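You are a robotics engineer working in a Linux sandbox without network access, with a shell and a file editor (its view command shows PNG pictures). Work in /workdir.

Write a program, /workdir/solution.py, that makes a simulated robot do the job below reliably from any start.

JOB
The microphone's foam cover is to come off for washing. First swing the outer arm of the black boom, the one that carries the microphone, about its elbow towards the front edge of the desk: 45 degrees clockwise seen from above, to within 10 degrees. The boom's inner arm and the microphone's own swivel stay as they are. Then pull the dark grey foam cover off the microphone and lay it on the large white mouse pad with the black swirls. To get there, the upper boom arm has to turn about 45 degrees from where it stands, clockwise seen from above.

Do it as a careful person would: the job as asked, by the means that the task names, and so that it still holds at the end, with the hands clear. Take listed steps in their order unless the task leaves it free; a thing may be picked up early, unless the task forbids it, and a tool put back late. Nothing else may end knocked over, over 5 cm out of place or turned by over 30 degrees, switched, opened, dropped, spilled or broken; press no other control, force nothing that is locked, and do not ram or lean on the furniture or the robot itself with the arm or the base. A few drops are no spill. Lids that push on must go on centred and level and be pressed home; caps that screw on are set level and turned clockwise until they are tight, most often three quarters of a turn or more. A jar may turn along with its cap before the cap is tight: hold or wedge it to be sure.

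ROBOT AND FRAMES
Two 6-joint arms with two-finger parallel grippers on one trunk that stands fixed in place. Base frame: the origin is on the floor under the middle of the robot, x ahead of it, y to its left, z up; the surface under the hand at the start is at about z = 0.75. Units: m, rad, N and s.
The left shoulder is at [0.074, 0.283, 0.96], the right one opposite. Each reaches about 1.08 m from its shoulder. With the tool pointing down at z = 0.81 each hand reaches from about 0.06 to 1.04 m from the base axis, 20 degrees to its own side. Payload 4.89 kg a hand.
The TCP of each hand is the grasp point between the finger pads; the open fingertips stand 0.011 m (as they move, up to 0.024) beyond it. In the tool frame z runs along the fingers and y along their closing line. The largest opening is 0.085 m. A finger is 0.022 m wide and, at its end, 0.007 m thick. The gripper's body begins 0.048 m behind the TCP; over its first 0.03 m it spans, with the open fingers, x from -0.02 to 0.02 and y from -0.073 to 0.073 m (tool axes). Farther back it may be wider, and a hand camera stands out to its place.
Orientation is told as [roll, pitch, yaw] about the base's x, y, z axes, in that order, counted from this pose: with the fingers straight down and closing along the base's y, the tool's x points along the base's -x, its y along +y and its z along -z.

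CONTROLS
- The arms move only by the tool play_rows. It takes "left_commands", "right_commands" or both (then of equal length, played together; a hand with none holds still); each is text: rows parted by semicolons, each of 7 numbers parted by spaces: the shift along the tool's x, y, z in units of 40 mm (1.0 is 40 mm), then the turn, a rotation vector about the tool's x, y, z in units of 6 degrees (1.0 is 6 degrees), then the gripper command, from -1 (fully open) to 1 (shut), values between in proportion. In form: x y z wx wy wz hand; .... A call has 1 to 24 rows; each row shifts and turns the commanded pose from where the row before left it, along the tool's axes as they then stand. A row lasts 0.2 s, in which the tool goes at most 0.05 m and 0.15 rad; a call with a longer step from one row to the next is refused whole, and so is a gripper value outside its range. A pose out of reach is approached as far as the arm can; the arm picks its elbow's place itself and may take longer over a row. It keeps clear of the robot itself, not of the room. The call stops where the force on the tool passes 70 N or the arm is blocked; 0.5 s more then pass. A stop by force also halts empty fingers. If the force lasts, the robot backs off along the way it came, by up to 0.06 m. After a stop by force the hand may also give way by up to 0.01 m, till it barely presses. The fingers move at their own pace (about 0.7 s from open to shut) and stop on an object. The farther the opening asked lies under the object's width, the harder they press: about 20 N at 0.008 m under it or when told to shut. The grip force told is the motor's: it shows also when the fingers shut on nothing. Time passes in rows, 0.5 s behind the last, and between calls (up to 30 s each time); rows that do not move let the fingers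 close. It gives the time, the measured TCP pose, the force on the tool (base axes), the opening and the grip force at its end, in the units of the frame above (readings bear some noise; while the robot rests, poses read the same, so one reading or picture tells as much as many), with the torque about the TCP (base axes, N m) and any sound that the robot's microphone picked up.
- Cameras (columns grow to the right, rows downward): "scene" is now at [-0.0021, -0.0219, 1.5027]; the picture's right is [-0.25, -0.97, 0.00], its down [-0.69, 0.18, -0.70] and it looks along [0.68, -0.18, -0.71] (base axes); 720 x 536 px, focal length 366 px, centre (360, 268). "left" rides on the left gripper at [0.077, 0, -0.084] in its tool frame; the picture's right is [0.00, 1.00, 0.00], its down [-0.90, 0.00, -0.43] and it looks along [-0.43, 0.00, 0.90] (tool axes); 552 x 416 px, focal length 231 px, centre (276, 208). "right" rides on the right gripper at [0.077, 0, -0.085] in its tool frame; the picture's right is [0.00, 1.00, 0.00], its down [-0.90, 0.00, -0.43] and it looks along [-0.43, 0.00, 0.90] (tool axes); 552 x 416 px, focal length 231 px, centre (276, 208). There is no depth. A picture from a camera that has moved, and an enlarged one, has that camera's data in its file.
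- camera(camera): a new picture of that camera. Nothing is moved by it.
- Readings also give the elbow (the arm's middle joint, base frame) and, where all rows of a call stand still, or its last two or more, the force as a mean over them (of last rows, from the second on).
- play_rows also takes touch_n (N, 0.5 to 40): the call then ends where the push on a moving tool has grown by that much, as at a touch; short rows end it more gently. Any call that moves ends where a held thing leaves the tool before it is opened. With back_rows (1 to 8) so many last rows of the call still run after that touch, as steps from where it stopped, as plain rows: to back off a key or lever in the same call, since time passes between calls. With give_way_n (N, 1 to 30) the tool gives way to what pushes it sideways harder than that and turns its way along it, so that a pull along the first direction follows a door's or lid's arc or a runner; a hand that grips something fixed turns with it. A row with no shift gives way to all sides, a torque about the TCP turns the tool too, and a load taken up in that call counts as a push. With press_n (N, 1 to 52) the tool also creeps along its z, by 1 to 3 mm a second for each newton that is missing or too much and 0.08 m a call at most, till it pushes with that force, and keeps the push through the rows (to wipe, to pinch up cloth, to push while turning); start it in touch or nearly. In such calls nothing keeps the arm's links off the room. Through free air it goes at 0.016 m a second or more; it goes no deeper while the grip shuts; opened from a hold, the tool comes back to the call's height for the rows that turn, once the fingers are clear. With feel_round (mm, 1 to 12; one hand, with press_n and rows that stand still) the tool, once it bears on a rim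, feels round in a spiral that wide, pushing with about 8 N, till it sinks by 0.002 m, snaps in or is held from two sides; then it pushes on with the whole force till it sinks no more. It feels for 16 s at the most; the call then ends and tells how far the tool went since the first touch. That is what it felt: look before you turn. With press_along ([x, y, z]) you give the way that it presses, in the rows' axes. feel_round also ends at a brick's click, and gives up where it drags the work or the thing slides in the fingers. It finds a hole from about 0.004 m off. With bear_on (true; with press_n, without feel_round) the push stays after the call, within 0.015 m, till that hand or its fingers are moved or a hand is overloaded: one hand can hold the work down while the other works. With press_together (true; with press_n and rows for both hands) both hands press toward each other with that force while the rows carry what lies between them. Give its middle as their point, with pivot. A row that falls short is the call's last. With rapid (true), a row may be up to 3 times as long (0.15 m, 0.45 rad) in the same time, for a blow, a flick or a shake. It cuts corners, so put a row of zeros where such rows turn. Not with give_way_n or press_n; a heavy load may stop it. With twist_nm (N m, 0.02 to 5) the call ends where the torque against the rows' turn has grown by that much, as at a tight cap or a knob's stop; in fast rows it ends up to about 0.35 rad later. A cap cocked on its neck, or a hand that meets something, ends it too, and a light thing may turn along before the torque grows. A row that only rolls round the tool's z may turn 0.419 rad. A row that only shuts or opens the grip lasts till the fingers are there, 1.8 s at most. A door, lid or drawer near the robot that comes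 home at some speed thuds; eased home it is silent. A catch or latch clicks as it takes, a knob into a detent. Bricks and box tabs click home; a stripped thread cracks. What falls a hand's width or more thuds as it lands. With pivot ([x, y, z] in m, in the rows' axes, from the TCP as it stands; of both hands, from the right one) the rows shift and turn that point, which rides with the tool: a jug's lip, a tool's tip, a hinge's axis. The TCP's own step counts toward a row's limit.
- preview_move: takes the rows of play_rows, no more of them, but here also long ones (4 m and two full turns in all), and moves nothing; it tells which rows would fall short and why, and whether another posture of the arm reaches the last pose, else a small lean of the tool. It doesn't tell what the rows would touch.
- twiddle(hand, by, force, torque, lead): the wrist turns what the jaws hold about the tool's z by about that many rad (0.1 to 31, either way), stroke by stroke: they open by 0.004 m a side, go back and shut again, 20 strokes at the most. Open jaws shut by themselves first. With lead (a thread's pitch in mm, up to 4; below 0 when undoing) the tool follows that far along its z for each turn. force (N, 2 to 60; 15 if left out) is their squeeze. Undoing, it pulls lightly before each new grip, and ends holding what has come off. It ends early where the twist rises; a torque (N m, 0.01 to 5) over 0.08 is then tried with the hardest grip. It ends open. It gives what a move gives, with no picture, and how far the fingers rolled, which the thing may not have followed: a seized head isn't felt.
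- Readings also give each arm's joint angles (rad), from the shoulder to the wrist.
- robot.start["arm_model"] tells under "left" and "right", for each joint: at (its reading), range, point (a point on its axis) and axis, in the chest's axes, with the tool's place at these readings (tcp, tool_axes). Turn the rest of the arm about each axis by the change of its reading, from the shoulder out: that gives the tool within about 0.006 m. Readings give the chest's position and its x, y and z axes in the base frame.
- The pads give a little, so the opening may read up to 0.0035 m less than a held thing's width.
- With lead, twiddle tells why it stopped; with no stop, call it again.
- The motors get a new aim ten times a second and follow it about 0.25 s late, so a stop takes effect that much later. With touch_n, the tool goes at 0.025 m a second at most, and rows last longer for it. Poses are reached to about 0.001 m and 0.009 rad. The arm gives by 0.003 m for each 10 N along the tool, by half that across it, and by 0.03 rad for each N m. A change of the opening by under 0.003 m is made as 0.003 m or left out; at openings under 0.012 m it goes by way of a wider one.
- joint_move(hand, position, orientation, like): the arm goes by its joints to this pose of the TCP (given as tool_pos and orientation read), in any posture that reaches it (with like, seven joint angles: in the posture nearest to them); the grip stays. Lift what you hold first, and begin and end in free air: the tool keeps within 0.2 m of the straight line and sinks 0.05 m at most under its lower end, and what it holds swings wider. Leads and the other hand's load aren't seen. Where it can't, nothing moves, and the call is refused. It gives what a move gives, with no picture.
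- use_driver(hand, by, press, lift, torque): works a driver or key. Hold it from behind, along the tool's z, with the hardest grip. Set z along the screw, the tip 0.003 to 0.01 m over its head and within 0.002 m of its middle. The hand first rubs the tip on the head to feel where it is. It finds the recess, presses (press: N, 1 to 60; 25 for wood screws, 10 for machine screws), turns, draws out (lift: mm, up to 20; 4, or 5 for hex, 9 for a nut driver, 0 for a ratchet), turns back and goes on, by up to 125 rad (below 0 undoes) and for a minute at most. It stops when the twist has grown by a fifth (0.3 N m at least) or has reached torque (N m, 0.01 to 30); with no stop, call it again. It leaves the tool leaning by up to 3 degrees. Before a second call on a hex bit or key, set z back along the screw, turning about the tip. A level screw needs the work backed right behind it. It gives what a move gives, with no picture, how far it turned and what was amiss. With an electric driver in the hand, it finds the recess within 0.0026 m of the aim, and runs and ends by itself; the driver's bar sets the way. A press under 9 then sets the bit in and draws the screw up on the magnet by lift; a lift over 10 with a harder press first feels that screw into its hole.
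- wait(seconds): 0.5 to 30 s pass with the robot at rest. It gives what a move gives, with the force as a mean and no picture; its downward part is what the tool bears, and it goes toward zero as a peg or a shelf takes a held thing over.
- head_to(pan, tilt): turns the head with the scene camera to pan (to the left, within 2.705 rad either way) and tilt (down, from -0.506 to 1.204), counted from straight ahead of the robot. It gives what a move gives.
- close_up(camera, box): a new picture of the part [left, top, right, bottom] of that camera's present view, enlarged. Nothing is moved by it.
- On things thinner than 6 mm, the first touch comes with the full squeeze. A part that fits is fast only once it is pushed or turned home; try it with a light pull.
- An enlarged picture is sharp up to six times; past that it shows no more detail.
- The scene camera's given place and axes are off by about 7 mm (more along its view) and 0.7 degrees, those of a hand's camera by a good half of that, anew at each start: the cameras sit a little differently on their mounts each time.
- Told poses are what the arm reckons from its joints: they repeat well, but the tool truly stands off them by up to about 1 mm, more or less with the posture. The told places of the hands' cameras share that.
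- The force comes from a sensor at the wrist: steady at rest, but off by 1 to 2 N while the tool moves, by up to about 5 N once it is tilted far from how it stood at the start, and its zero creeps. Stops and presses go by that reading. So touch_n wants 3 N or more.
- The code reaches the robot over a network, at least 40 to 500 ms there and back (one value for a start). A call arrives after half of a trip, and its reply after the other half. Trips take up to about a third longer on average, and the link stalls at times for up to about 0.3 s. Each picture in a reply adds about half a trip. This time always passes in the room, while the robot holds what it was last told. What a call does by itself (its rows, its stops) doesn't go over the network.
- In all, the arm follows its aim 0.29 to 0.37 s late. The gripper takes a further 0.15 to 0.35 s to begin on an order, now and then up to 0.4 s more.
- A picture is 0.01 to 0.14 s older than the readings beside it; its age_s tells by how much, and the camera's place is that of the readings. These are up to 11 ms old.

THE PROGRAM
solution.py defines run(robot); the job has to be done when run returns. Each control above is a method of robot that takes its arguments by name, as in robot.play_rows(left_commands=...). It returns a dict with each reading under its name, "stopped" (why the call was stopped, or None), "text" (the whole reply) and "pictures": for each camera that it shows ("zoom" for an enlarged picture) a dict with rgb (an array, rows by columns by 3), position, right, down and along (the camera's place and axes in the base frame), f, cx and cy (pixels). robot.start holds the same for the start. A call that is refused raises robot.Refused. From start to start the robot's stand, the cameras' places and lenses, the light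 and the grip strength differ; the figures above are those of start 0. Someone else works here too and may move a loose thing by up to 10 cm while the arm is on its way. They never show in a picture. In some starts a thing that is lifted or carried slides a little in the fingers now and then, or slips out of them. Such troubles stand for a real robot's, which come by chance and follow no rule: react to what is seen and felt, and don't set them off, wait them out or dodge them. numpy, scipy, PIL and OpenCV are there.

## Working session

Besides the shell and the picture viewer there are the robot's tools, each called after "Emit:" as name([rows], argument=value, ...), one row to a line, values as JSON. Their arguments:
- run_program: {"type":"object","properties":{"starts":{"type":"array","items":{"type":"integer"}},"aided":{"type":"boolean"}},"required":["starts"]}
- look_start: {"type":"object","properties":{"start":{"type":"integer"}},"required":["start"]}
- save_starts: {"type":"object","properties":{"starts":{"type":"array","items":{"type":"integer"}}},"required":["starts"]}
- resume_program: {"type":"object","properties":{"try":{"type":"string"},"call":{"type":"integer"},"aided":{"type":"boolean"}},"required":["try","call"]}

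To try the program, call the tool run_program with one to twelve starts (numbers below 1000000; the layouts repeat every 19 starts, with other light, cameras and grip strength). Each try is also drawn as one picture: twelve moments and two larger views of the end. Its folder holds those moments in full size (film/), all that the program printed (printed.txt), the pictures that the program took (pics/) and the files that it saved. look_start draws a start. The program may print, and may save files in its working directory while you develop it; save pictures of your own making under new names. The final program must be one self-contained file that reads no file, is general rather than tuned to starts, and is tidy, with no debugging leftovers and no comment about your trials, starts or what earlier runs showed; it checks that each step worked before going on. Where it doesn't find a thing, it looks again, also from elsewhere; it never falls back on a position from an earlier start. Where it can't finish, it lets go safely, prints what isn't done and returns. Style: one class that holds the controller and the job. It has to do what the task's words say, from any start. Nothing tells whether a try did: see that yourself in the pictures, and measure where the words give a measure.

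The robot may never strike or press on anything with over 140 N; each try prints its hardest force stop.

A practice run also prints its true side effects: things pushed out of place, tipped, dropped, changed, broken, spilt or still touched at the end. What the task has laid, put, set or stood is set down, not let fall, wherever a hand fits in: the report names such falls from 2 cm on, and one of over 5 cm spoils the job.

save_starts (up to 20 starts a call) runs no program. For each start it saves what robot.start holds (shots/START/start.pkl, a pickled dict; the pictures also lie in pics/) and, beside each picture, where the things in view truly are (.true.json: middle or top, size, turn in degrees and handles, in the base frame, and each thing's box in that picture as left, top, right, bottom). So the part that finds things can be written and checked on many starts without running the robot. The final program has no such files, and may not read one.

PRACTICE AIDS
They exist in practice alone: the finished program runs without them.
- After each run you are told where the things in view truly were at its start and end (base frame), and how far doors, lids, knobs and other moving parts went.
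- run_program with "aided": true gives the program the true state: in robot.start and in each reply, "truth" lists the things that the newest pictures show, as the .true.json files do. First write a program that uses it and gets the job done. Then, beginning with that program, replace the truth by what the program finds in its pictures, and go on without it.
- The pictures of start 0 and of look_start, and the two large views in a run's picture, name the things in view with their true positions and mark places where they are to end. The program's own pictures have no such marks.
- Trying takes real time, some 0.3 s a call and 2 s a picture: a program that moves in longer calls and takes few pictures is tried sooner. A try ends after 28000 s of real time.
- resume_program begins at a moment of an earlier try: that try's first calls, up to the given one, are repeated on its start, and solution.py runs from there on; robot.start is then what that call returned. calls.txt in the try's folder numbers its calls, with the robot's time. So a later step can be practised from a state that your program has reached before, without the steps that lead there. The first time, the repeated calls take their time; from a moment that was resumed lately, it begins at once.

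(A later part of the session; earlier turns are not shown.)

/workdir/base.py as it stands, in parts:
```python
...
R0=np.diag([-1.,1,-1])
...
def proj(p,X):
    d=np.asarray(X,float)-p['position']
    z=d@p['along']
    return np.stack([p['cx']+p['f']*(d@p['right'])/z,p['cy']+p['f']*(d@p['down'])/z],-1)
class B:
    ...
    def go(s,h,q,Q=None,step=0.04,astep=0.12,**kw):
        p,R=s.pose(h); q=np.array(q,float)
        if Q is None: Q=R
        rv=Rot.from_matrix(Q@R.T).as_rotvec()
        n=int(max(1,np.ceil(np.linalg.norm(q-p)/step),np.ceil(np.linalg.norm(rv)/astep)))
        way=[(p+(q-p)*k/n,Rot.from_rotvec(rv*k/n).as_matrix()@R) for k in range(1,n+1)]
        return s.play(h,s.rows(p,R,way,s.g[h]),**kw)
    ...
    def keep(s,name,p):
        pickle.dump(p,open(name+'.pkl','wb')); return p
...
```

Emit:
run_program(starts=[0], aided=true)

```text
start 0: the program ran to its end; ended at 26 s after 25 calls; force stops 0; side effects: none; picture: runs/002_start0/film.png
truly, at the start (base frame, m): upper boom arm middle [0.771, 0.102, 0.902], turned to 0.0 degrees (shut 0.0, open 60.0); foam windscreen middle [0.66, -0.126, 1.011], turned -88.0 degrees; mouse pad surface top [0.76, -0.459, 0.754], turned -90.0 degrees; share call key middle [0.634, 0.35, 1.174], slid to -0.0 (shut 0.0, open 0.002); leave call key middle [0.642, 0.326, 1.219], slid to -0.0 (shut 0.0, open 0.002); hand call key middle [0.643, 0.325, 1.194], slid to -0.0 (shut 0.0, open 0.002); next call key middle [0.643, 0.325, 1.175], slid to -0.0 (shut 0.0, open 0.002); script speed dial middle [0.688, 0.305, 1.245], turned to 200.0 degrees (shut 0.0, open 270.0); stream volume dial middle [0.693, 0.311, 1.214], turned to 200.0 degrees (shut 0.0, open 270.0); fill light dial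 middle [0.683, 0.299, 1.276], turned to 200.0 degrees (shut 0.0, open 270.0); alert volume dial middle [0.698, 0.317, 1.183], turned to 200.0 degrees (shut 0.0, open 270.0); key light dial middle [0.678, 0.293, 1.307], turned to 200.0 degrees (shut 0.0, open 270.0); cam on deck key middle [0.749, 0.272, 1.229], slid to -0.0 (shut 0.0, open 0.002); key light deck key middle [0.745, 0.267, 1.253], slid to -0.0 (shut 0.0, open 0.002); alert deck key middle [0.752, 0.276, 1.206], slid to -0.0 (shut 0.0, open 0.002); guest deck key middle [0.741, 0.263, 1.277], slid to -0.0 (shut 0.0, open 0.002)
truly, at the end (base frame, m): upper boom arm middle [0.771, 0.102, 0.902], turned to 0.0 degrees (shut 0.0, open 60.0); foam windscreen middle [0.66, -0.126, 1.011], turned -88.0 degrees; control key middle [0.668, 0.134, 0.776], slid to -0.0 (shut 0.0, open 0.003); code key middle [0.668, 0.11, 0.776], slid to -0.0 (shut 0.0, open 0.003); shift key middle [0.687, 0.125, 0.778], slid to -0.0 (shut 0.0, open 0.003); alt key middle [0.668, 0.086, 0.776], slid to -0.0 (shut 0.0, open 0.003); z key middle [0.687, 0.094, 0.778], slid to -0.0 (shut 0.0, open 0.003); caps key middle [0.706, 0.129, 0.78], slid to -0.0 (shut 0.0, open 0.003); a key middle [0.706, 0.103, 0.78], slid to -0.0 (shut 0.0, open 0.003); x key middle [0.687, 0.075, 0.778], slid to -0.0 (shut 0.0, open 0.003); tab key middle [0.725, 0.132, 0.781], slid to -0.0 (shut 0.0, open 0.003); s key middle [0.706, 0.084, 0.78], slid to -0.0 (shut 0.0, open 0.003); q key middle [0.725, 0.108, 0.781], slid to -0.0 (shut 0.0, open 0.003); c key middle [0.687, 0.056, 0.778], slid to -0.0 (shut 0.0, open 0.003); d key middle [0.706, 0.065, 0.78], slid to -0.0 (shut 0.0, open 0.003); w key middle [0.725, 0.089, 0.781], slid to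 -0.0 (shut 0.0, open 0.003)
truly, parts that move: upper boom arm turns from 0 (shut) to 60 (open) degrees: 0 at the start, 0 to 0 on the way, 0 at the end; share call key slides from 0 (shut) to 2 (open) mm: -0 at the start, -0 to -0 on the way, -0 at the end; leave call key slides from 0 (shut) to 2 (open) mm: -0 at the start, -0 to -0 on the way, -0 at the end; hand call key slides from 0 (shut) to 2 (open) mm: -0 at the start, -0 to -0 on the way, -0 at the end; next call key slides from 0 (shut) to 2 (open) mm: -0 at the start, -0 to -0 on the way, -0 at the end; script speed dial turns from 0 (shut) to 270 (open) degrees: 200 at the start, 200 to 200 on the way, 200 at the end; stream volume dial turns from 0 (shut) to 270 (open) degrees: 200 at the start, 200 to 200 on the way, 200 at the end; fill light dial turns from 0 (shut) to 270 (open) degrees: 200 at the start, 200 to 200 on the way, 200 at the end
est axes: [[1.0, 0.0, 0.0], [0.0, 1.0, 0.0], [0.0, 0.0, 1.0]]
head pan, tilt: [0.0, 0.7] dict_keys([])
{'position': array([5.200e-03, 1.000e-04, 1.511e+00]), 'right': array([ 7.e-04, -1.e+00,  0.e+00]), 'down': array([-6.437e-01, -5.000e-04, -7.653e-01]), 'along': array([ 7.653e-01,  6.000e-04, -6.437e-01]), 'f': 2177.0, 'cx': 109.9, 'cy': 321.6, 'age_s': 0.033, 'rgb': (536, 720, 3)}
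{'position': array([5.200e-03, 1.000e-04, 1.511e+00]), 'right': array([ 7.e-04, -1.e+00,  0.e+00]), 'down': array([-6.437e-01, -5.000e-04, -7.653e-01]), 'along': array([ 7.653e-01,  6.000e-04, -6.437e-01]), 'f': 2177.0, 'cx': 818.6, 'cy': 399.0, 'age_s': 0.018, 'rgb': (536, 720, 3)}
{'position': array([5.200e-03, 1.000e-04, 1.511e+00]), 'right': array([ 7.e-04, -1.e+00,  0.e+00]), 'down': array([-6.437e-01, -5.000e-04, -7.653e-01]), 'along': array([ 7.653e-01,  6.000e-04, -6.437e-01]), 'f': 2177.0, 'cx': 586.3, 'cy': 327.6, 'age_s': 0.047, 'rgb': (536, 720, 3)}
{'position': array([5.200e-03, 1.000e-04, 1.511e+00]), 'right': array([ 7.e-04, -1.e+00,  0.e+00]), 'down': array([-6.437e-01, -5.000e-04, -7.653e-01]), 'along': array([ 7.653e-01,  6.000e-04, -6.437e-01]), 'f': 2177.0, 'cx': 1277.2, 'cy': -23.8, 'age_s': 0.043, 'rgb': (536, 720, 3)}
{'position': array([5.200e-03, 1.000e-04, 1.511e+00]), 'right': array([ 7.e-04, -1.e+00,  0.e+00]), 'down': array([-6.437e-01, -5.000e-04, -7.653e-01]), 'along': array([ 7.653e-01,  6.000e-04, -6.437e-01]), 'f': 870.8, 'cx': 452.9, 'cy': 262.0, 'age_s': 0.028, 'rgb': (536, 720, 3)}
t 12.0 right [0.6004, -0.0207, 1.1998] [-0.002, 0.002, 0.0] F [0.2, -0.1, 0.1] T [0.01, 0.02, 0.0] w 0.0852 0.1 J [0.436, 0.435, 0.0, 0.887, 1.319, 1.571, 0.436]
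t 14.6 right [0.6602, 0.0499, 1.1] [0.0, 0.002, 0.0] F [0.0, -0.4, 0.2] T [0.05, -0.01, 0.02] w 0.0852 0.0 J [0.487, 0.663, 0.0, 0.785, 1.447, 1.571, 0.489]
t 17.4 right [0.5007, 0.0503, 1.0995] [0.002, -0.002, -0.002] F [0.1, -0.3, -0.1] T [0.05, 0.03, 0.0] w 0.0852 0.0 J [0.607, 0.332, 0.0, 1.29, 1.625, 1.571, 0.609]
t 19.8 right [0.4995, -0.0004, 0.9805] [0.004, -0.796, 0.003] F [1.5, 0.4, 0.4] T [-0.06, 0.18, 0.02] w 0.0852 0.1 J [0.73, 0.291, 0.0, 2.068, 3.012, 2.063, 0.557]
t 22.2 right [0.4988, -0.0994, 0.9803] [-0.002, -0.9, -0.006] F [1.1, 0.0, -0.1] T [-0.03, 0.08, 0.04] w 0.0852 0.0 J [0.578, 0.204, 0.0, 2.313, 3.328, 2.018, 0.389]
t 25.4 right [0.599, 0.1497, 0.9793] [-0.012, -0.602, 0.009] F [0.2, -0.5, 0.3] T [0.04, 0.02, 0.09] w 0.0852 0.1 J [0.764, 0.611, 0.0, 1.417, 2.485, 1.979, 0.663]
```

```bash
cd /workdir; ls -R runs/002_start0 | head -80; cat runs/002_start0/printed.txt | head -60; cat runs/002_start0/calls.txt | cut -c1-200
```

```text
runs/002_start0:
calls.txt
film
film.png
pics
printed.txt
r0.pkl
r0z.pkl
r1.pkl
r1z.pkl
r2.pkl
r2z.pkl
r3.pkl
r3z.pkl
r4.pkl
r4z.pkl
s0.pkl
solution.py
z_all.pkl
z_base.pkl
z_elbow.pkl
z_mic.pkl
z_mid.pkl

runs/002_start0/film:
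00_0s.png
01_6s.png
02_6s.png
03_6s.png
04_6s.png
05_12s.png
06_12s.png
07_17s.png
08_17s.png
09_22s.png
10_22s.png
11_26s.png

runs/002_start0/pics:
000_left.json
000_left.png
000_right.json
000_right.png
000_scene.json
000_scene.png
005_scene.json
005_scene.png
006_zoom.json
006_zoom.png
007_zoom.json
007_zoom.png
008_zoom.json
008_zoom.png
009_zoom.json
009_zoom.png
010_zoom.json
010_zoom.png
013_right.json
013_right.png
014_zoom.json
014_zoom.png
016_right.json
016_right.png
017_zoom.json
017_zoom.png
021_right.json
021_right.png
022_zoom.json
022_zoom.png
024_right.json
024_right.png
026_zoom.json
026_zoom.png
028_right.json
028_right.png
029_zoom.json
029_zoom.png
t 2.7 right [0.349, -0.3991, 1.1994] [0.005, -0.002, 0.0] F [0.3, 0.2, 0.5] T [-0.04, 0.06, 0.01] w 0.0852 0.1 J [-0.414, -0.538, 0.0, 1.806, 1.267, 1.566, -0.414]
t: 2.7
left_tool_pos: [0.5028, 0.3317, 1.2059]
left_orientation: [0.0, 0.0, 0.0]
left_contact_force: [0.2, 0.0, -0.1]
left_wrist_torque: [0.01, 0.02, 0.0]
left_gripper_width: 0.0852
left_finger_force: 0.1
left_joint angles: [-0.105, -0.131, 0.0, 1.531, 1.401, 1.571, -0.105]
left_elbow: [0.006, 0.4071, 1.3809]
right_tool_pos: [0.349, -0.3991, 1.1994]
right_orientation: [0.005, -0.002, 0.0]
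right_contact_force: [0.3, 0.2, 0.5]
right_wrist_torque: [-0.04, 0.06, 0.01]
right_gripper_width: 0.0852
right_finger_force: 0.1
right_joint angles: [-0.414, -0.538, 0.0, 1.806, 1.267, 1.566, -0.414]
right_elbow: [-0.137, -0.3262, 1.325]
right joints allow a turn about the tool's z of: [3.316, -2.618]
chest position: [-0.0001, -0.0, 0.9601]
chest axes: [[1.0, 0.0, 0.0], [0.0, 1.0, 0.0], [0.0, 0.0, 1.0]]
head pan, tilt: [-0.257, 0.792]
dict_keys(['stopped', 'text', 't', 'left_tool_pos', 'left_orientation', 'left_contact_force', 'left_wrist_torque', 'left_gripper_width', 'left_finger_force', 'left_joint angles', 'left_elbow', 'right_tool_pos', 'right_orientation', 'right_contact_force', 'right_wrist_torque', 'right_gripper_width', 'right_finger_force', 'right_joint angles', 'right_elbow', "right joints allow a turn about the tool's z of", 'chest position', 'chest axes', 'head pan, tilt', 'truth', 'pictures']) dict_keys([])
t 4.6 left [0.3496, 0.45, 1.1994] [-0.002, -0.003, 0.0] F [-0.1, -0.3, 0.2] T [0.06, 0.01, 0.0] w 0.0852 0.0 J [-0.585, -0.536, 0.0, 1.806, 1.272, 1.567, -0.585]
t: 6.1
left_tool_pos: [0.3499, 0.4499, 1.1997]
left_orientation: [0.0, 0.0, 0.0]
left_contact_force: [0.2, -0.1, 0.3]
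left_wrist_torque: [0.04, 0.03, 0.0]
left_gripper_width: 0.0852
left_finger_force: 0.0
left_joint angles: [-0.581, -0.532, 0.0, 1.805, 1.272, 1.571, -0.581]
left_elbow: [-0.1172, 0.2959, 1.326]
right_tool_pos: [0.3492, -0.3992, 1.1995]
right_orientation: [0.002, 0.0, 0.0]
right_contact_force: [0.1, 0.5, -0.3]
right_wrist_torque: [-0.07, 0.02, 0.0]
right_gripper_width: 0.0852
right_finger_force: 0.0
right_joint angles: [-0.41, -0.536, 0.0, 1.806, 1.269, 1.569, -0.41]
right_elbow: [-0.136, -0.327, 1.3252]
chest position: [-0.0001, -0.0, 0.9601]
chest axes: [[1.0, 0.0, 0.0], [0.0, 1.0, 0.0], [0.0, 0.0, 1.0]]
head pan, tilt: [0.0, 0.7] dict_keys([])
{'position': array([5.200e-03, 1.000e-04, 1.511e+00]), 'right': array([ 7.e-04, -1.e+00,  0.e+00]), 'down': array([-6.437e-01, -5.000e-04, -7.653e-01]), 'along': array([ 7.653e-01,  6.000e-04, -6.437e-01]), 'f': 2177.0, 'cx': 109.9, 'cy': 321.6, 'age_s': 0.033, 'rgb': (536, 720, 3)}
{'position': array([5.200e-03, 1.000e-04, 1.511e+00]), 'right': array([ 7.e-04, -1.e+00,  0.e+00]), 'down': array([-6.437e-01, -5.000e-04, -7.653e-01]), 'along': array([ 7.653e-01,  6.000e-04, -6.437e-01]), 'f': 2177.0, 'cx': 818.6, 'cy': 399.0, 'age_s': 0.018, 'rgb': (536, 720, 3)}
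{'position': array([5.200e-03, 1.000e-04, 1.511e+00]), 'right': array([ 7.e-04, -1.e+00,  0.e+00]), 'down': array([-6.437e-01, -5.000e-04, -7.653e-01]), 'along': array([ 7.653e-01,  6.000e-04, -6.437e-01]), 'f': 2177.0, 'cx': 586.3, 'cy': 327.6, 'age_s': 0.047, 'rgb': (536, 720, 3)}
{'position': array([5.200e-03, 1.000e-04, 1.511e+00]), 'right': array([ 7.e-04, -1.e+00,  0.e+00]), 'down': array([-6.437e-01, -5.000e-04, -7.653e-01]), 'along': array([ 7.653e-01,  6.000e-04, -6.437e-01]), 'f': 2177.0, 'cx': 1277.2, 'cy': -23.8, 'age_s': 0.043, 'rgb': (536, 720, 3)}
{'position': array([5.200e-03, 1.000e-04, 1.511e+00]), 'right': array([ 7.e-04, -1.e+00,  0.e+00]), 'down': array([-6.437e-01, -5.000e-04, -7.653e-01]), 'along': array([ 7.653e-01,  6.000e-04, -6.437e-01]), 'f': 870.8, 'cx': 452.9, 'cy': 262.0, 'age_s': 0.028, 'rgb': (536, 720, 3)}
t 12.0 right [0.6004, -0.0207, 1.1998] [-0.002, 0.002, 0.0] F [0.2, -0.1, 0.1] T [0.01, 0.02, 0.0] w 0.0852 0.1 J [0.436, 0.435, 0.0, 0.887, 1.319, 1.571, 0.436]
t 14.6 right [0.6602, 0.0499, 1.1] [0.0, 0.002, 0.0] F [0.0, -0.4, 0.2] T [0.05, -0.01, 0.02] w 0.0852 0.0 J [0.487, 0.663, 0.0, 0.785, 1.447, 1.571, 0.489]
t 17.4 right [0.5007, 0.0503, 1.0995] [0.002, -0.002, -0.002] F [0.1, -0.3, -0.1] T [0.05, 0.03, 0.0] w 0.0852 0.0 J [0.607, 0.332, 0.0, 1.29, 1.625, 1.571, 0.609]
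t 19.8 right [0.4995, -0.0004, 0.9805] [0.004, -0.796, 0.003] F [1.5, 0.4, 0.4] T [-0.06, 0.18, 0.02] w 0.0852 0.1 J [0.73, 0.291, 0.0, 2.068, 3.012, 2.063, 0.557]
t 22.2 right [0.4988, -0.0994, 0.9803] [-0.002, -0.9, -0.006] F [1.1, 0.0, -0.1] T [-0.03, 0.08, 0.04] w 0.0852 0.0 J [0.578, 0.204, 0.0, 2.313, 3.328, 2.018, 0.389]
t 25.4 right [0.599, 0.1497, 0.9793] [-0.012, -0.602, 0.009] F [0.2, -0.5, 0.3] T [0.04, 0.02, 0.09] w 0.0852 0.1 J [0.764, 0.611, 0.0, 1.417, 2.485, 1.979, 0.663]
1 2.7 s play_rows
2 4.6 s play_rows
3 6.1 s head_to
4 6.4 s camera
5 6.8 s close_up
6 7.2 s close_up
7 7.6 s close_up
8 8.1 s close_up
9 8.5 s close_up
10 12.0 s play_rows
11 12.3 s camera
12 12.7 s close_up
13 14.6 s play_rows
14 14.9 s camera
15 15.3 s close_up
16 17.4 s play_rows
17 19.8 s play_rows
18 20.0 s camera
19 20.5 s close_up
20 22.2 s play_rows
21 22.4 s camera
22 22.9 s close_up
23 25.4 s play_rows
24 25.6 s camera
25 26.1 s close_up
```

View /workdir/runs/002_start0/pics/010_zoom.png

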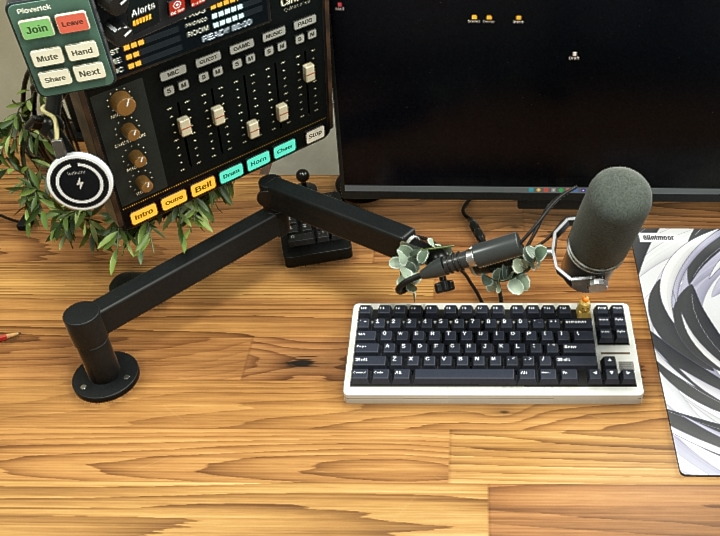

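View /workdir/runs/002_start0/pics/006_zoom.png

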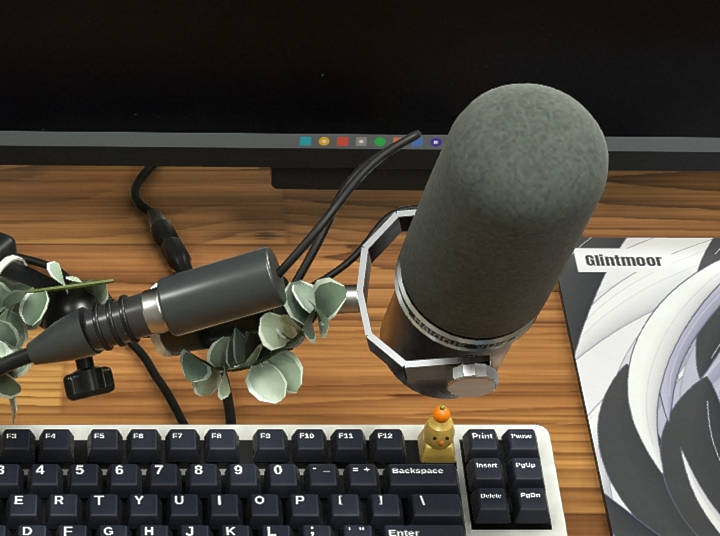

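```bash
cd /workdir; cat > mont.py <<'E'
import sys,numpy as np
from PIL import Image
def mont(ims,cols,out,scale=1):
    ims=[np.asarray(i)[...,:3] for i in ims]
    H=max(i.shape[0] for i in ims);W=max(i.shape[1] for i in ims)
    rows=(len(ims)+cols-1)//cols
    M=np.zeros((H*rows,W*cols,3),np.uint8)
    for k,i in enumerate(ims):
        M[k//cols*H:k//cols*H+i.shape[0],k%cols*W:k%cols*W+i.shape[1]]=i
    im=Image.fromarray(M)
    if scale!=1: im=im.resize((int(im.width*scale),int(im.height*scale)),Image.LANCZOS)
    im.save(out)
if __name__=='__main__':
    mont([Image.open(f).convert('RGB') for f in sys.argv[3:]],int(sys.argv[2]),sys.argv[1])
E
P=runs/002_start0/pics; python3 mont.py pics/m1.png 3 $P/013_right.png $P/016_right.png $P/021_right.png $P/024_right.png $P/028_right.png $P/017_zoom.png;  python3 mont.py pics/m2.png 2 $P/007_zoom.png $P/008_zoom.png $P/022_zoom.png $P/029_zoom.png
```

```text
(no output)
```

View /workdir/pics/m1.png

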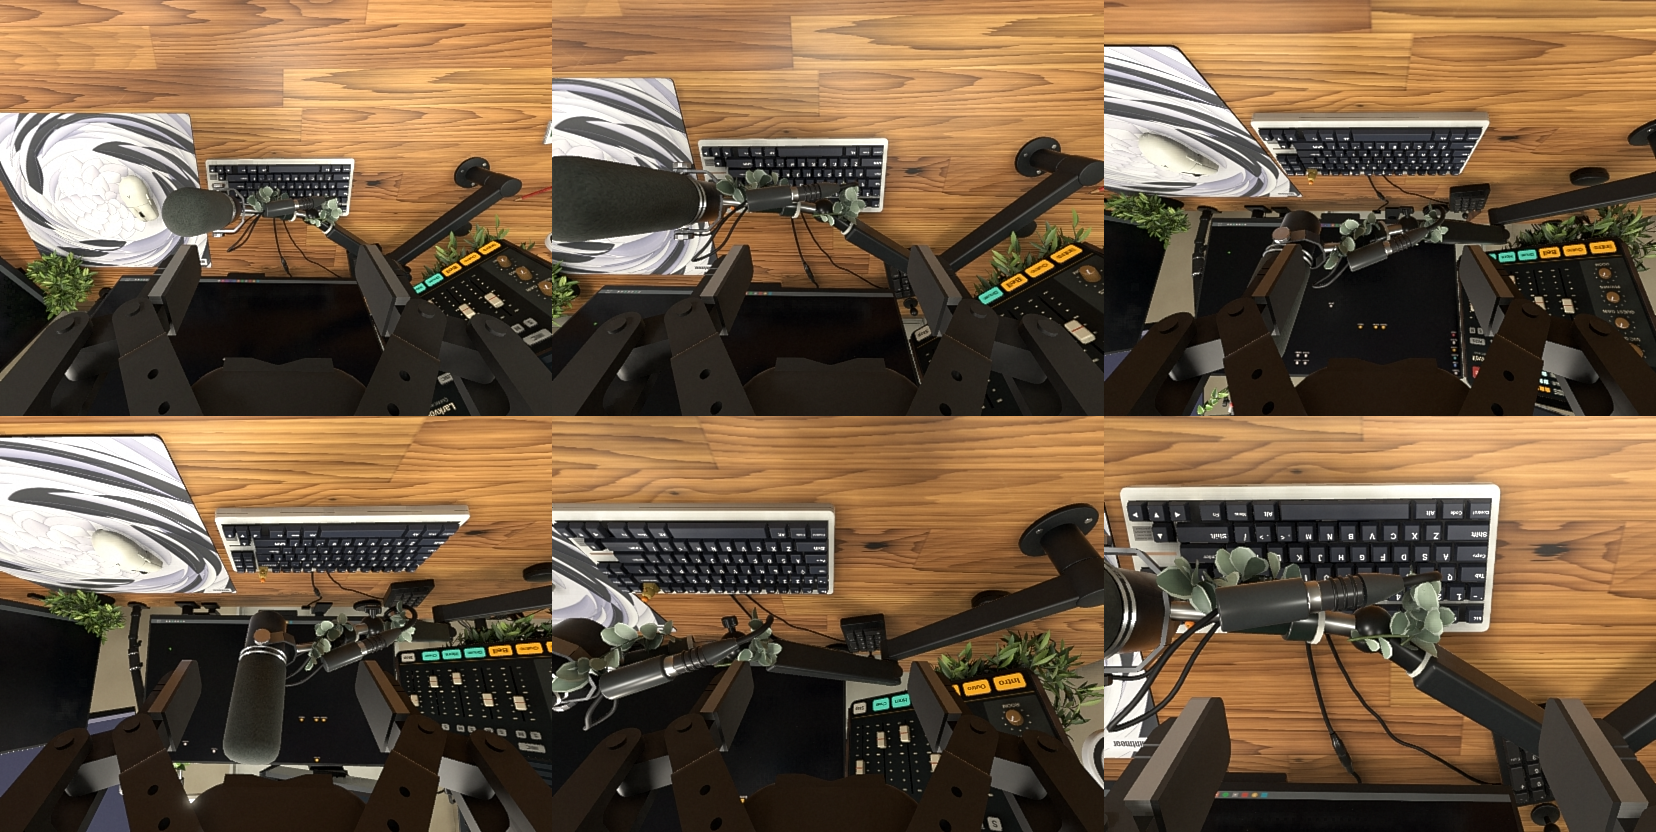

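View /workdir/pics/m2.png

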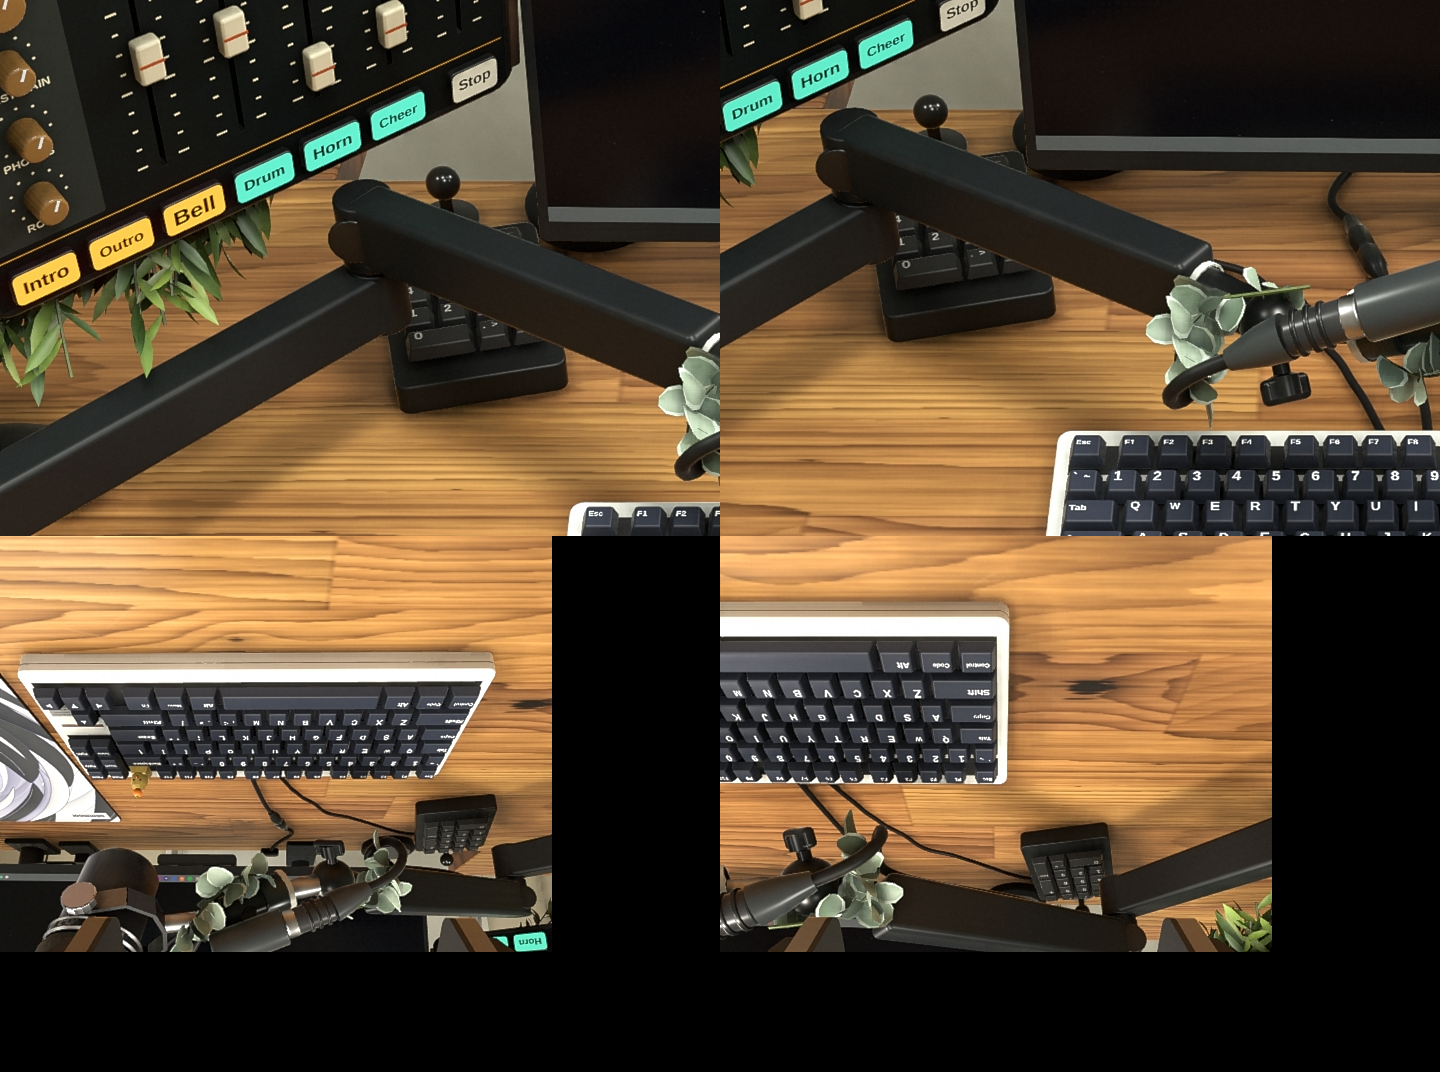

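```bash
cd /workdir; cat > geo.py <<'E'
import pickle,numpy as np,cv2
from base import *
def L(run,n): return pickle.load(open(f'runs/{run}/{n}.pkl','rb'))
def ray(p,u,v):
    d=p['along']+p['right']*(u-p['cx'])/p['f']+p['down']*(v-p['cy'])/p['f']; return d/np.linalg.norm(d)
def onz(p,u,v,z):
    d=ray(p,u,v); return p['position']+d*(z-p['position'][2])/d[2]
def tri(obs):
    A=np.zeros((3,3));b=np.zeros(3)
    for p,u,v in obs:
        d=ray(p,u,v);M=np.eye(3)-np.outer(d,d);A+=M;b+=M@p['position']
    X=np.linalg.solve(A,b)
    return X.round(4),[np.round(proj(p,X)-[u,v],1).tolist() for p,u,v in obs]
def gam(rgb,g=0.55): return (255*(rgb/255.)**g).astype(np.uint8)
def save(n,rgb): cv2.imwrite(n,np.ascontiguousarray(rgb[...,::-1]))
E
python3 - <<'E'
from geo import *
from mont import mont
R='002_start0'
mont([cv2.resize(gam(L(R,n)['rgb']),None,fx=1.5,fy=1.5,interpolation=cv2.INTER_CUBIC) for n in ['r0','r1','r2','r4']],2,'pics/m1.png')
save('pics/m2.png',cv2.resize(gam(L(R,'s0')['rgb'],0.7),None,fx=2,fy=2,interpolation=cv2.INTER_CUBIC))
E
```

```text
(no output)
```

View /workdir/pics/m1.png

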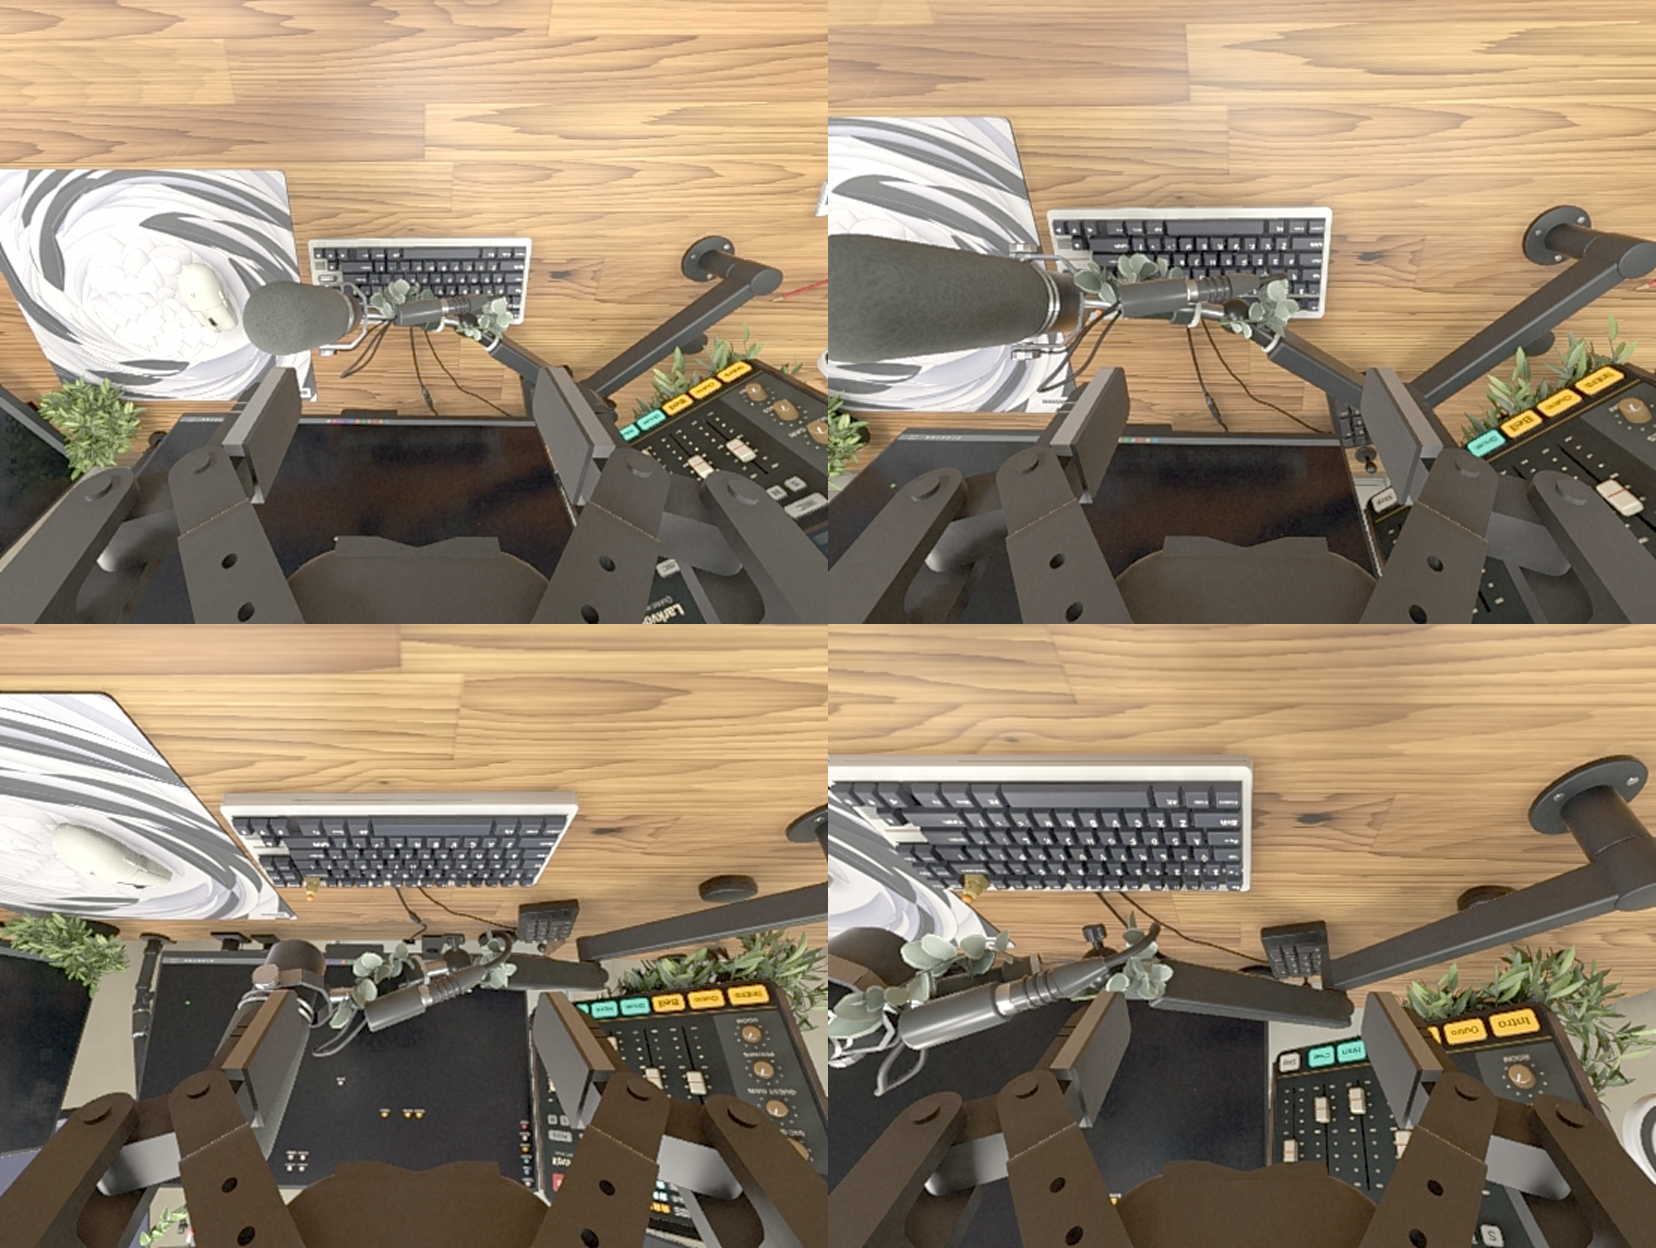

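View /workdir/pics/m2.png

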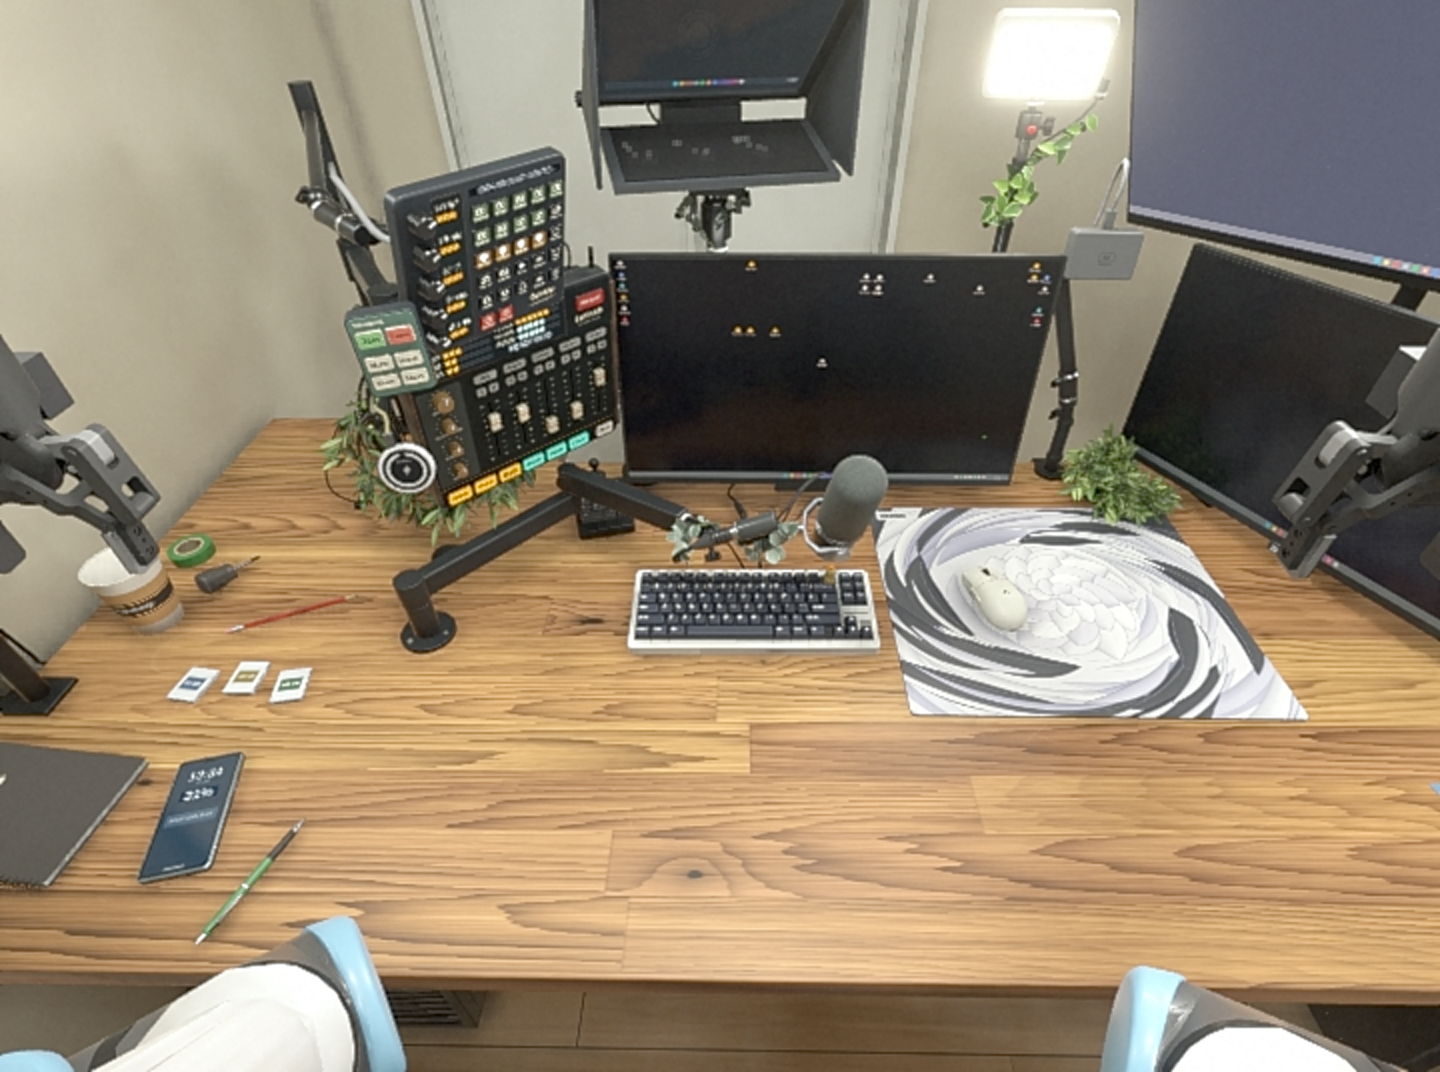

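```bash
cd /workdir; python3 - <<'E'
from geo import *
R='002_start0'
r0,r1,r2,r3,r4,s0=[L(R,n) for n in ['r0','r1','r2','r3','r4','s0']]
za,ze,zm,zb,zmic=[L(R,'z_'+n) for n in ['all','elbow','mid','base','mic']]
r4z,r1z,r2z=L(R,'r4z'),L(R,'r1z'),L(R,'r2z')
def m(p,u,v):
    o={id(r0):(0,0),id(r1):(828,0),id(r2):(0,624),id(r4):(828,624)}[id(p)]
    return (p,(u-o[0])/1.5,(v-o[1])/1.5)
print('stop key',tri([(ze,474,80),m(r4,1289,1060),m(r1,1385,498)]))
print('intro key',tri([(ze,46,278),m(r4,1513,1023),m(r1,1600,383),m(r0,734,372)]))
print('base top',tri([(za,80,313),m(r0,765,281),m(r1,1640,262)]))
print('base plate',onz(za,105,376,0.756),onz(*m(r0,708,258),0.756),onz(*m(r4,1588,795),0.756))
print('bar end top',tri([(zm,480,252),(r4z,170,398),(r1z,330,272)]))
print('ball',tri([(zmic,70,300),(r1z,270,207),(r2z,325,344)]))
print('knob',tri([(zmic,88,383),(r4z,79,305),(r2z,330,312)]))
print('xlr end',tri([(zmic,278,277),(r1z,122,194),(r4,50,272)]))
print('yoke knob',tri([(zmic,472,378),(r2z,78,360)]))
print('mon corner',onz(za,345,200,0.80))
print('pad corners',[onz(s0,u/2,v/2,0.754).round(3) for u,v in [(910,715),(1307,718),(877,509)]])
print('mouse',onz(s0,995/2,597/2,0.775))
print('kbd',[onz(s0,u/2,v/2,0.77).round(3) for u,v in [(628,648),(880,648),(637,570),(868,570)]])
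print('desk edge',onz(s0,360,985/2,0.75))
for n,p in [('elbow',[0.881,0.257,0.881]),('handle',[0.816,0.166,0.89]),('foam',[0.66,-0.126,1.011])]:
    print(n,proj(ze,p),proj(zm,p),proj(r4z,p),proj(r1z,p),proj(zmic,p))
E
```

```text
stop key (array([0.9344, 0.1953, 0.9285]), [[-45.3, 13.4], [-6.5, 2.8], [-6.8, 1.2]])
intro key (array([0.7649, 0.3545, 0.9368]), [[-37.3, 7.1], [-7.4, 10.3], [-4.9, -3.5], [-5.3, -2.1]])
base top (array([0.6697, 0.3949, 0.8908]), [[-5.3, -6.2], [-4.1, 0.0], [-1.4, -3.8]])
base plate [0.69611928 0.40612779 0.756     ] [0.68118605 0.4409928  0.756     ] [0.67905216 0.43670248 0.756     ]
bar end top (array([0.7697, 0.0723, 0.9087]), [[-54.2, 5.8], [-14.8, -0.4], [-21.4, 6.1]])
ball (array([0.723 , 0.0333, 0.904 ]), [[-35.8, 27.3], [-17.5, 9.6], [-4.7, 8.5]])
knob (array([0.7238, 0.028 , 0.8702]), [[-40.0, 1.6], [-7.7, 3.2], [-18.1, -2.0]])
xlr end (array([ 0.6922, -0.0524,  0.9509]), [[-38.0, 11.3], [-28.1, 11.0], [-1.5, -3.3]])
yoke knob (array([ 0.6858, -0.1412,  0.9143]), [[-20.9, -11.5], [-14.7, -5.3]])
mon corner [0.98388473 0.15038771 0.8       ]
pad corners [array([ 0.559, -0.236,  0.754]), array([ 0.555, -0.728,  0.754]), array([ 0.976, -0.263,  0.754])]
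mouse [ 0.74565831 -0.39063607  0.775     ]
kbd [array([0.654, 0.123, 0.77 ]), array([ 0.655, -0.213,  0.77 ]), array([0.807, 0.125, 0.77 ]), array([ 0.808, -0.22 ,  0.77 ])]
desk edge [2.57955209e-01 3.00119411e-04 7.50000000e-01]
elbow [300.04011431 233.60696239] [ 67.74011431 162.20696239] [400.02811846 410.83858368] [515.15554526 366.90991362] [-408.65988569  156.20696239]
handle [465.847146  299.2679581] [233.547146  227.8679581] [299.22066456 394.91730795] [423.65533415 313.51354621] [-242.852854   221.8679581]
foam [1153.41585501  296.40123535] [921.11585501 225.00123535] [-591.67731099  589.21830497] [-150.73180186  196.18039078] [444.71585501 219.00123535]
```

```bash
cd /workdir; cat >> base.py <<'E'
def aim(p,target,yaw=None):
    """tool z towards the target, camera under the tool"""
    z=np.array(target,float)-p; z/=np.linalg.norm(z)
    if yaw is None:
        y=np.cross([0,0,1],z)
    else:
        y=np.array([-np.sin(yaw),np.cos(yaw),0]); y=y-z*(y@z)
    y/=np.linalg.norm(y)
    return np.stack([np.cross(y,z),y,z],1)
E
cat base.py > solution.py; cat >> solution.py <<'E'
def run(robot):
    b=B(robot)
    b.go('right',[0.35,-0.4,1.2])
    def view(h,p,t,yaw=None,zoom=True):
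        p=np.array(p,float)
        b.go(h,p,aim(p,t,yaw)); b.n+=1
        r=robot.camera(camera=h); pic=r['pictures'][h]; pic['hand']=h
        if b.n==1: print(r['text'],r.keys())
        b.keep('v%02d'%b.n,pic)
        if zoom:
            z=robot.close_up(camera=h,box=[138,20,414,228])['pictures']['zoom']; z['hand']=h; b.keep('v%02dz'%b.n,z)
    view('left',[0.42,0.38,1.2],[0.75,0.3,1.15])
    view('left',[0.42,0.22,1.2],[0.75,0.3,1.2])
    view('left',[0.45,0.1,1.1],[0.75,0.3,1.1])
    view('left',[0.45,0.3,1.05],[0.75,0.3,1.0])
    view('left',[0.48,0.3,1.0],[0.75,0.33,0.85])
    view('left',[0.5,0.2,1.1],[0.8,0.2,0.87])
    view('left',[0.45,0.4,1.1],[0.68,0.42,0.8])
    b.go('left',[0.35,0.45,1.2],R0)
    view('right',[0.45,-0.1,1.2],[0.8,0.25,1.15])
    view('right',[0.55,0.0,1.2],[0.8,0.25,1.1])
    view('right',[0.66,0.02,1.15],[0.83,0.2,0.88])
    view('right',[0.72,0.05,1.12],[0.78,0.13,0.88])
    view('right',[0.66,-0.05,1.2],[0.68,-0.03,0.9],0.9)
    view('right',[0.66,-0.08,1.2],[0.68,-0.08,0.9],-0.9)
    view('right',[0.55,-0.05,1.15],[0.7,-0.05,0.93])
    view('right',[0.48,-0.05,1.0],[0.7,-0.06,0.95])
    view('right',[0.48,-0.25,1.05],[0.68,-0.1,0.97])
E
```

```text
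(no output)
```

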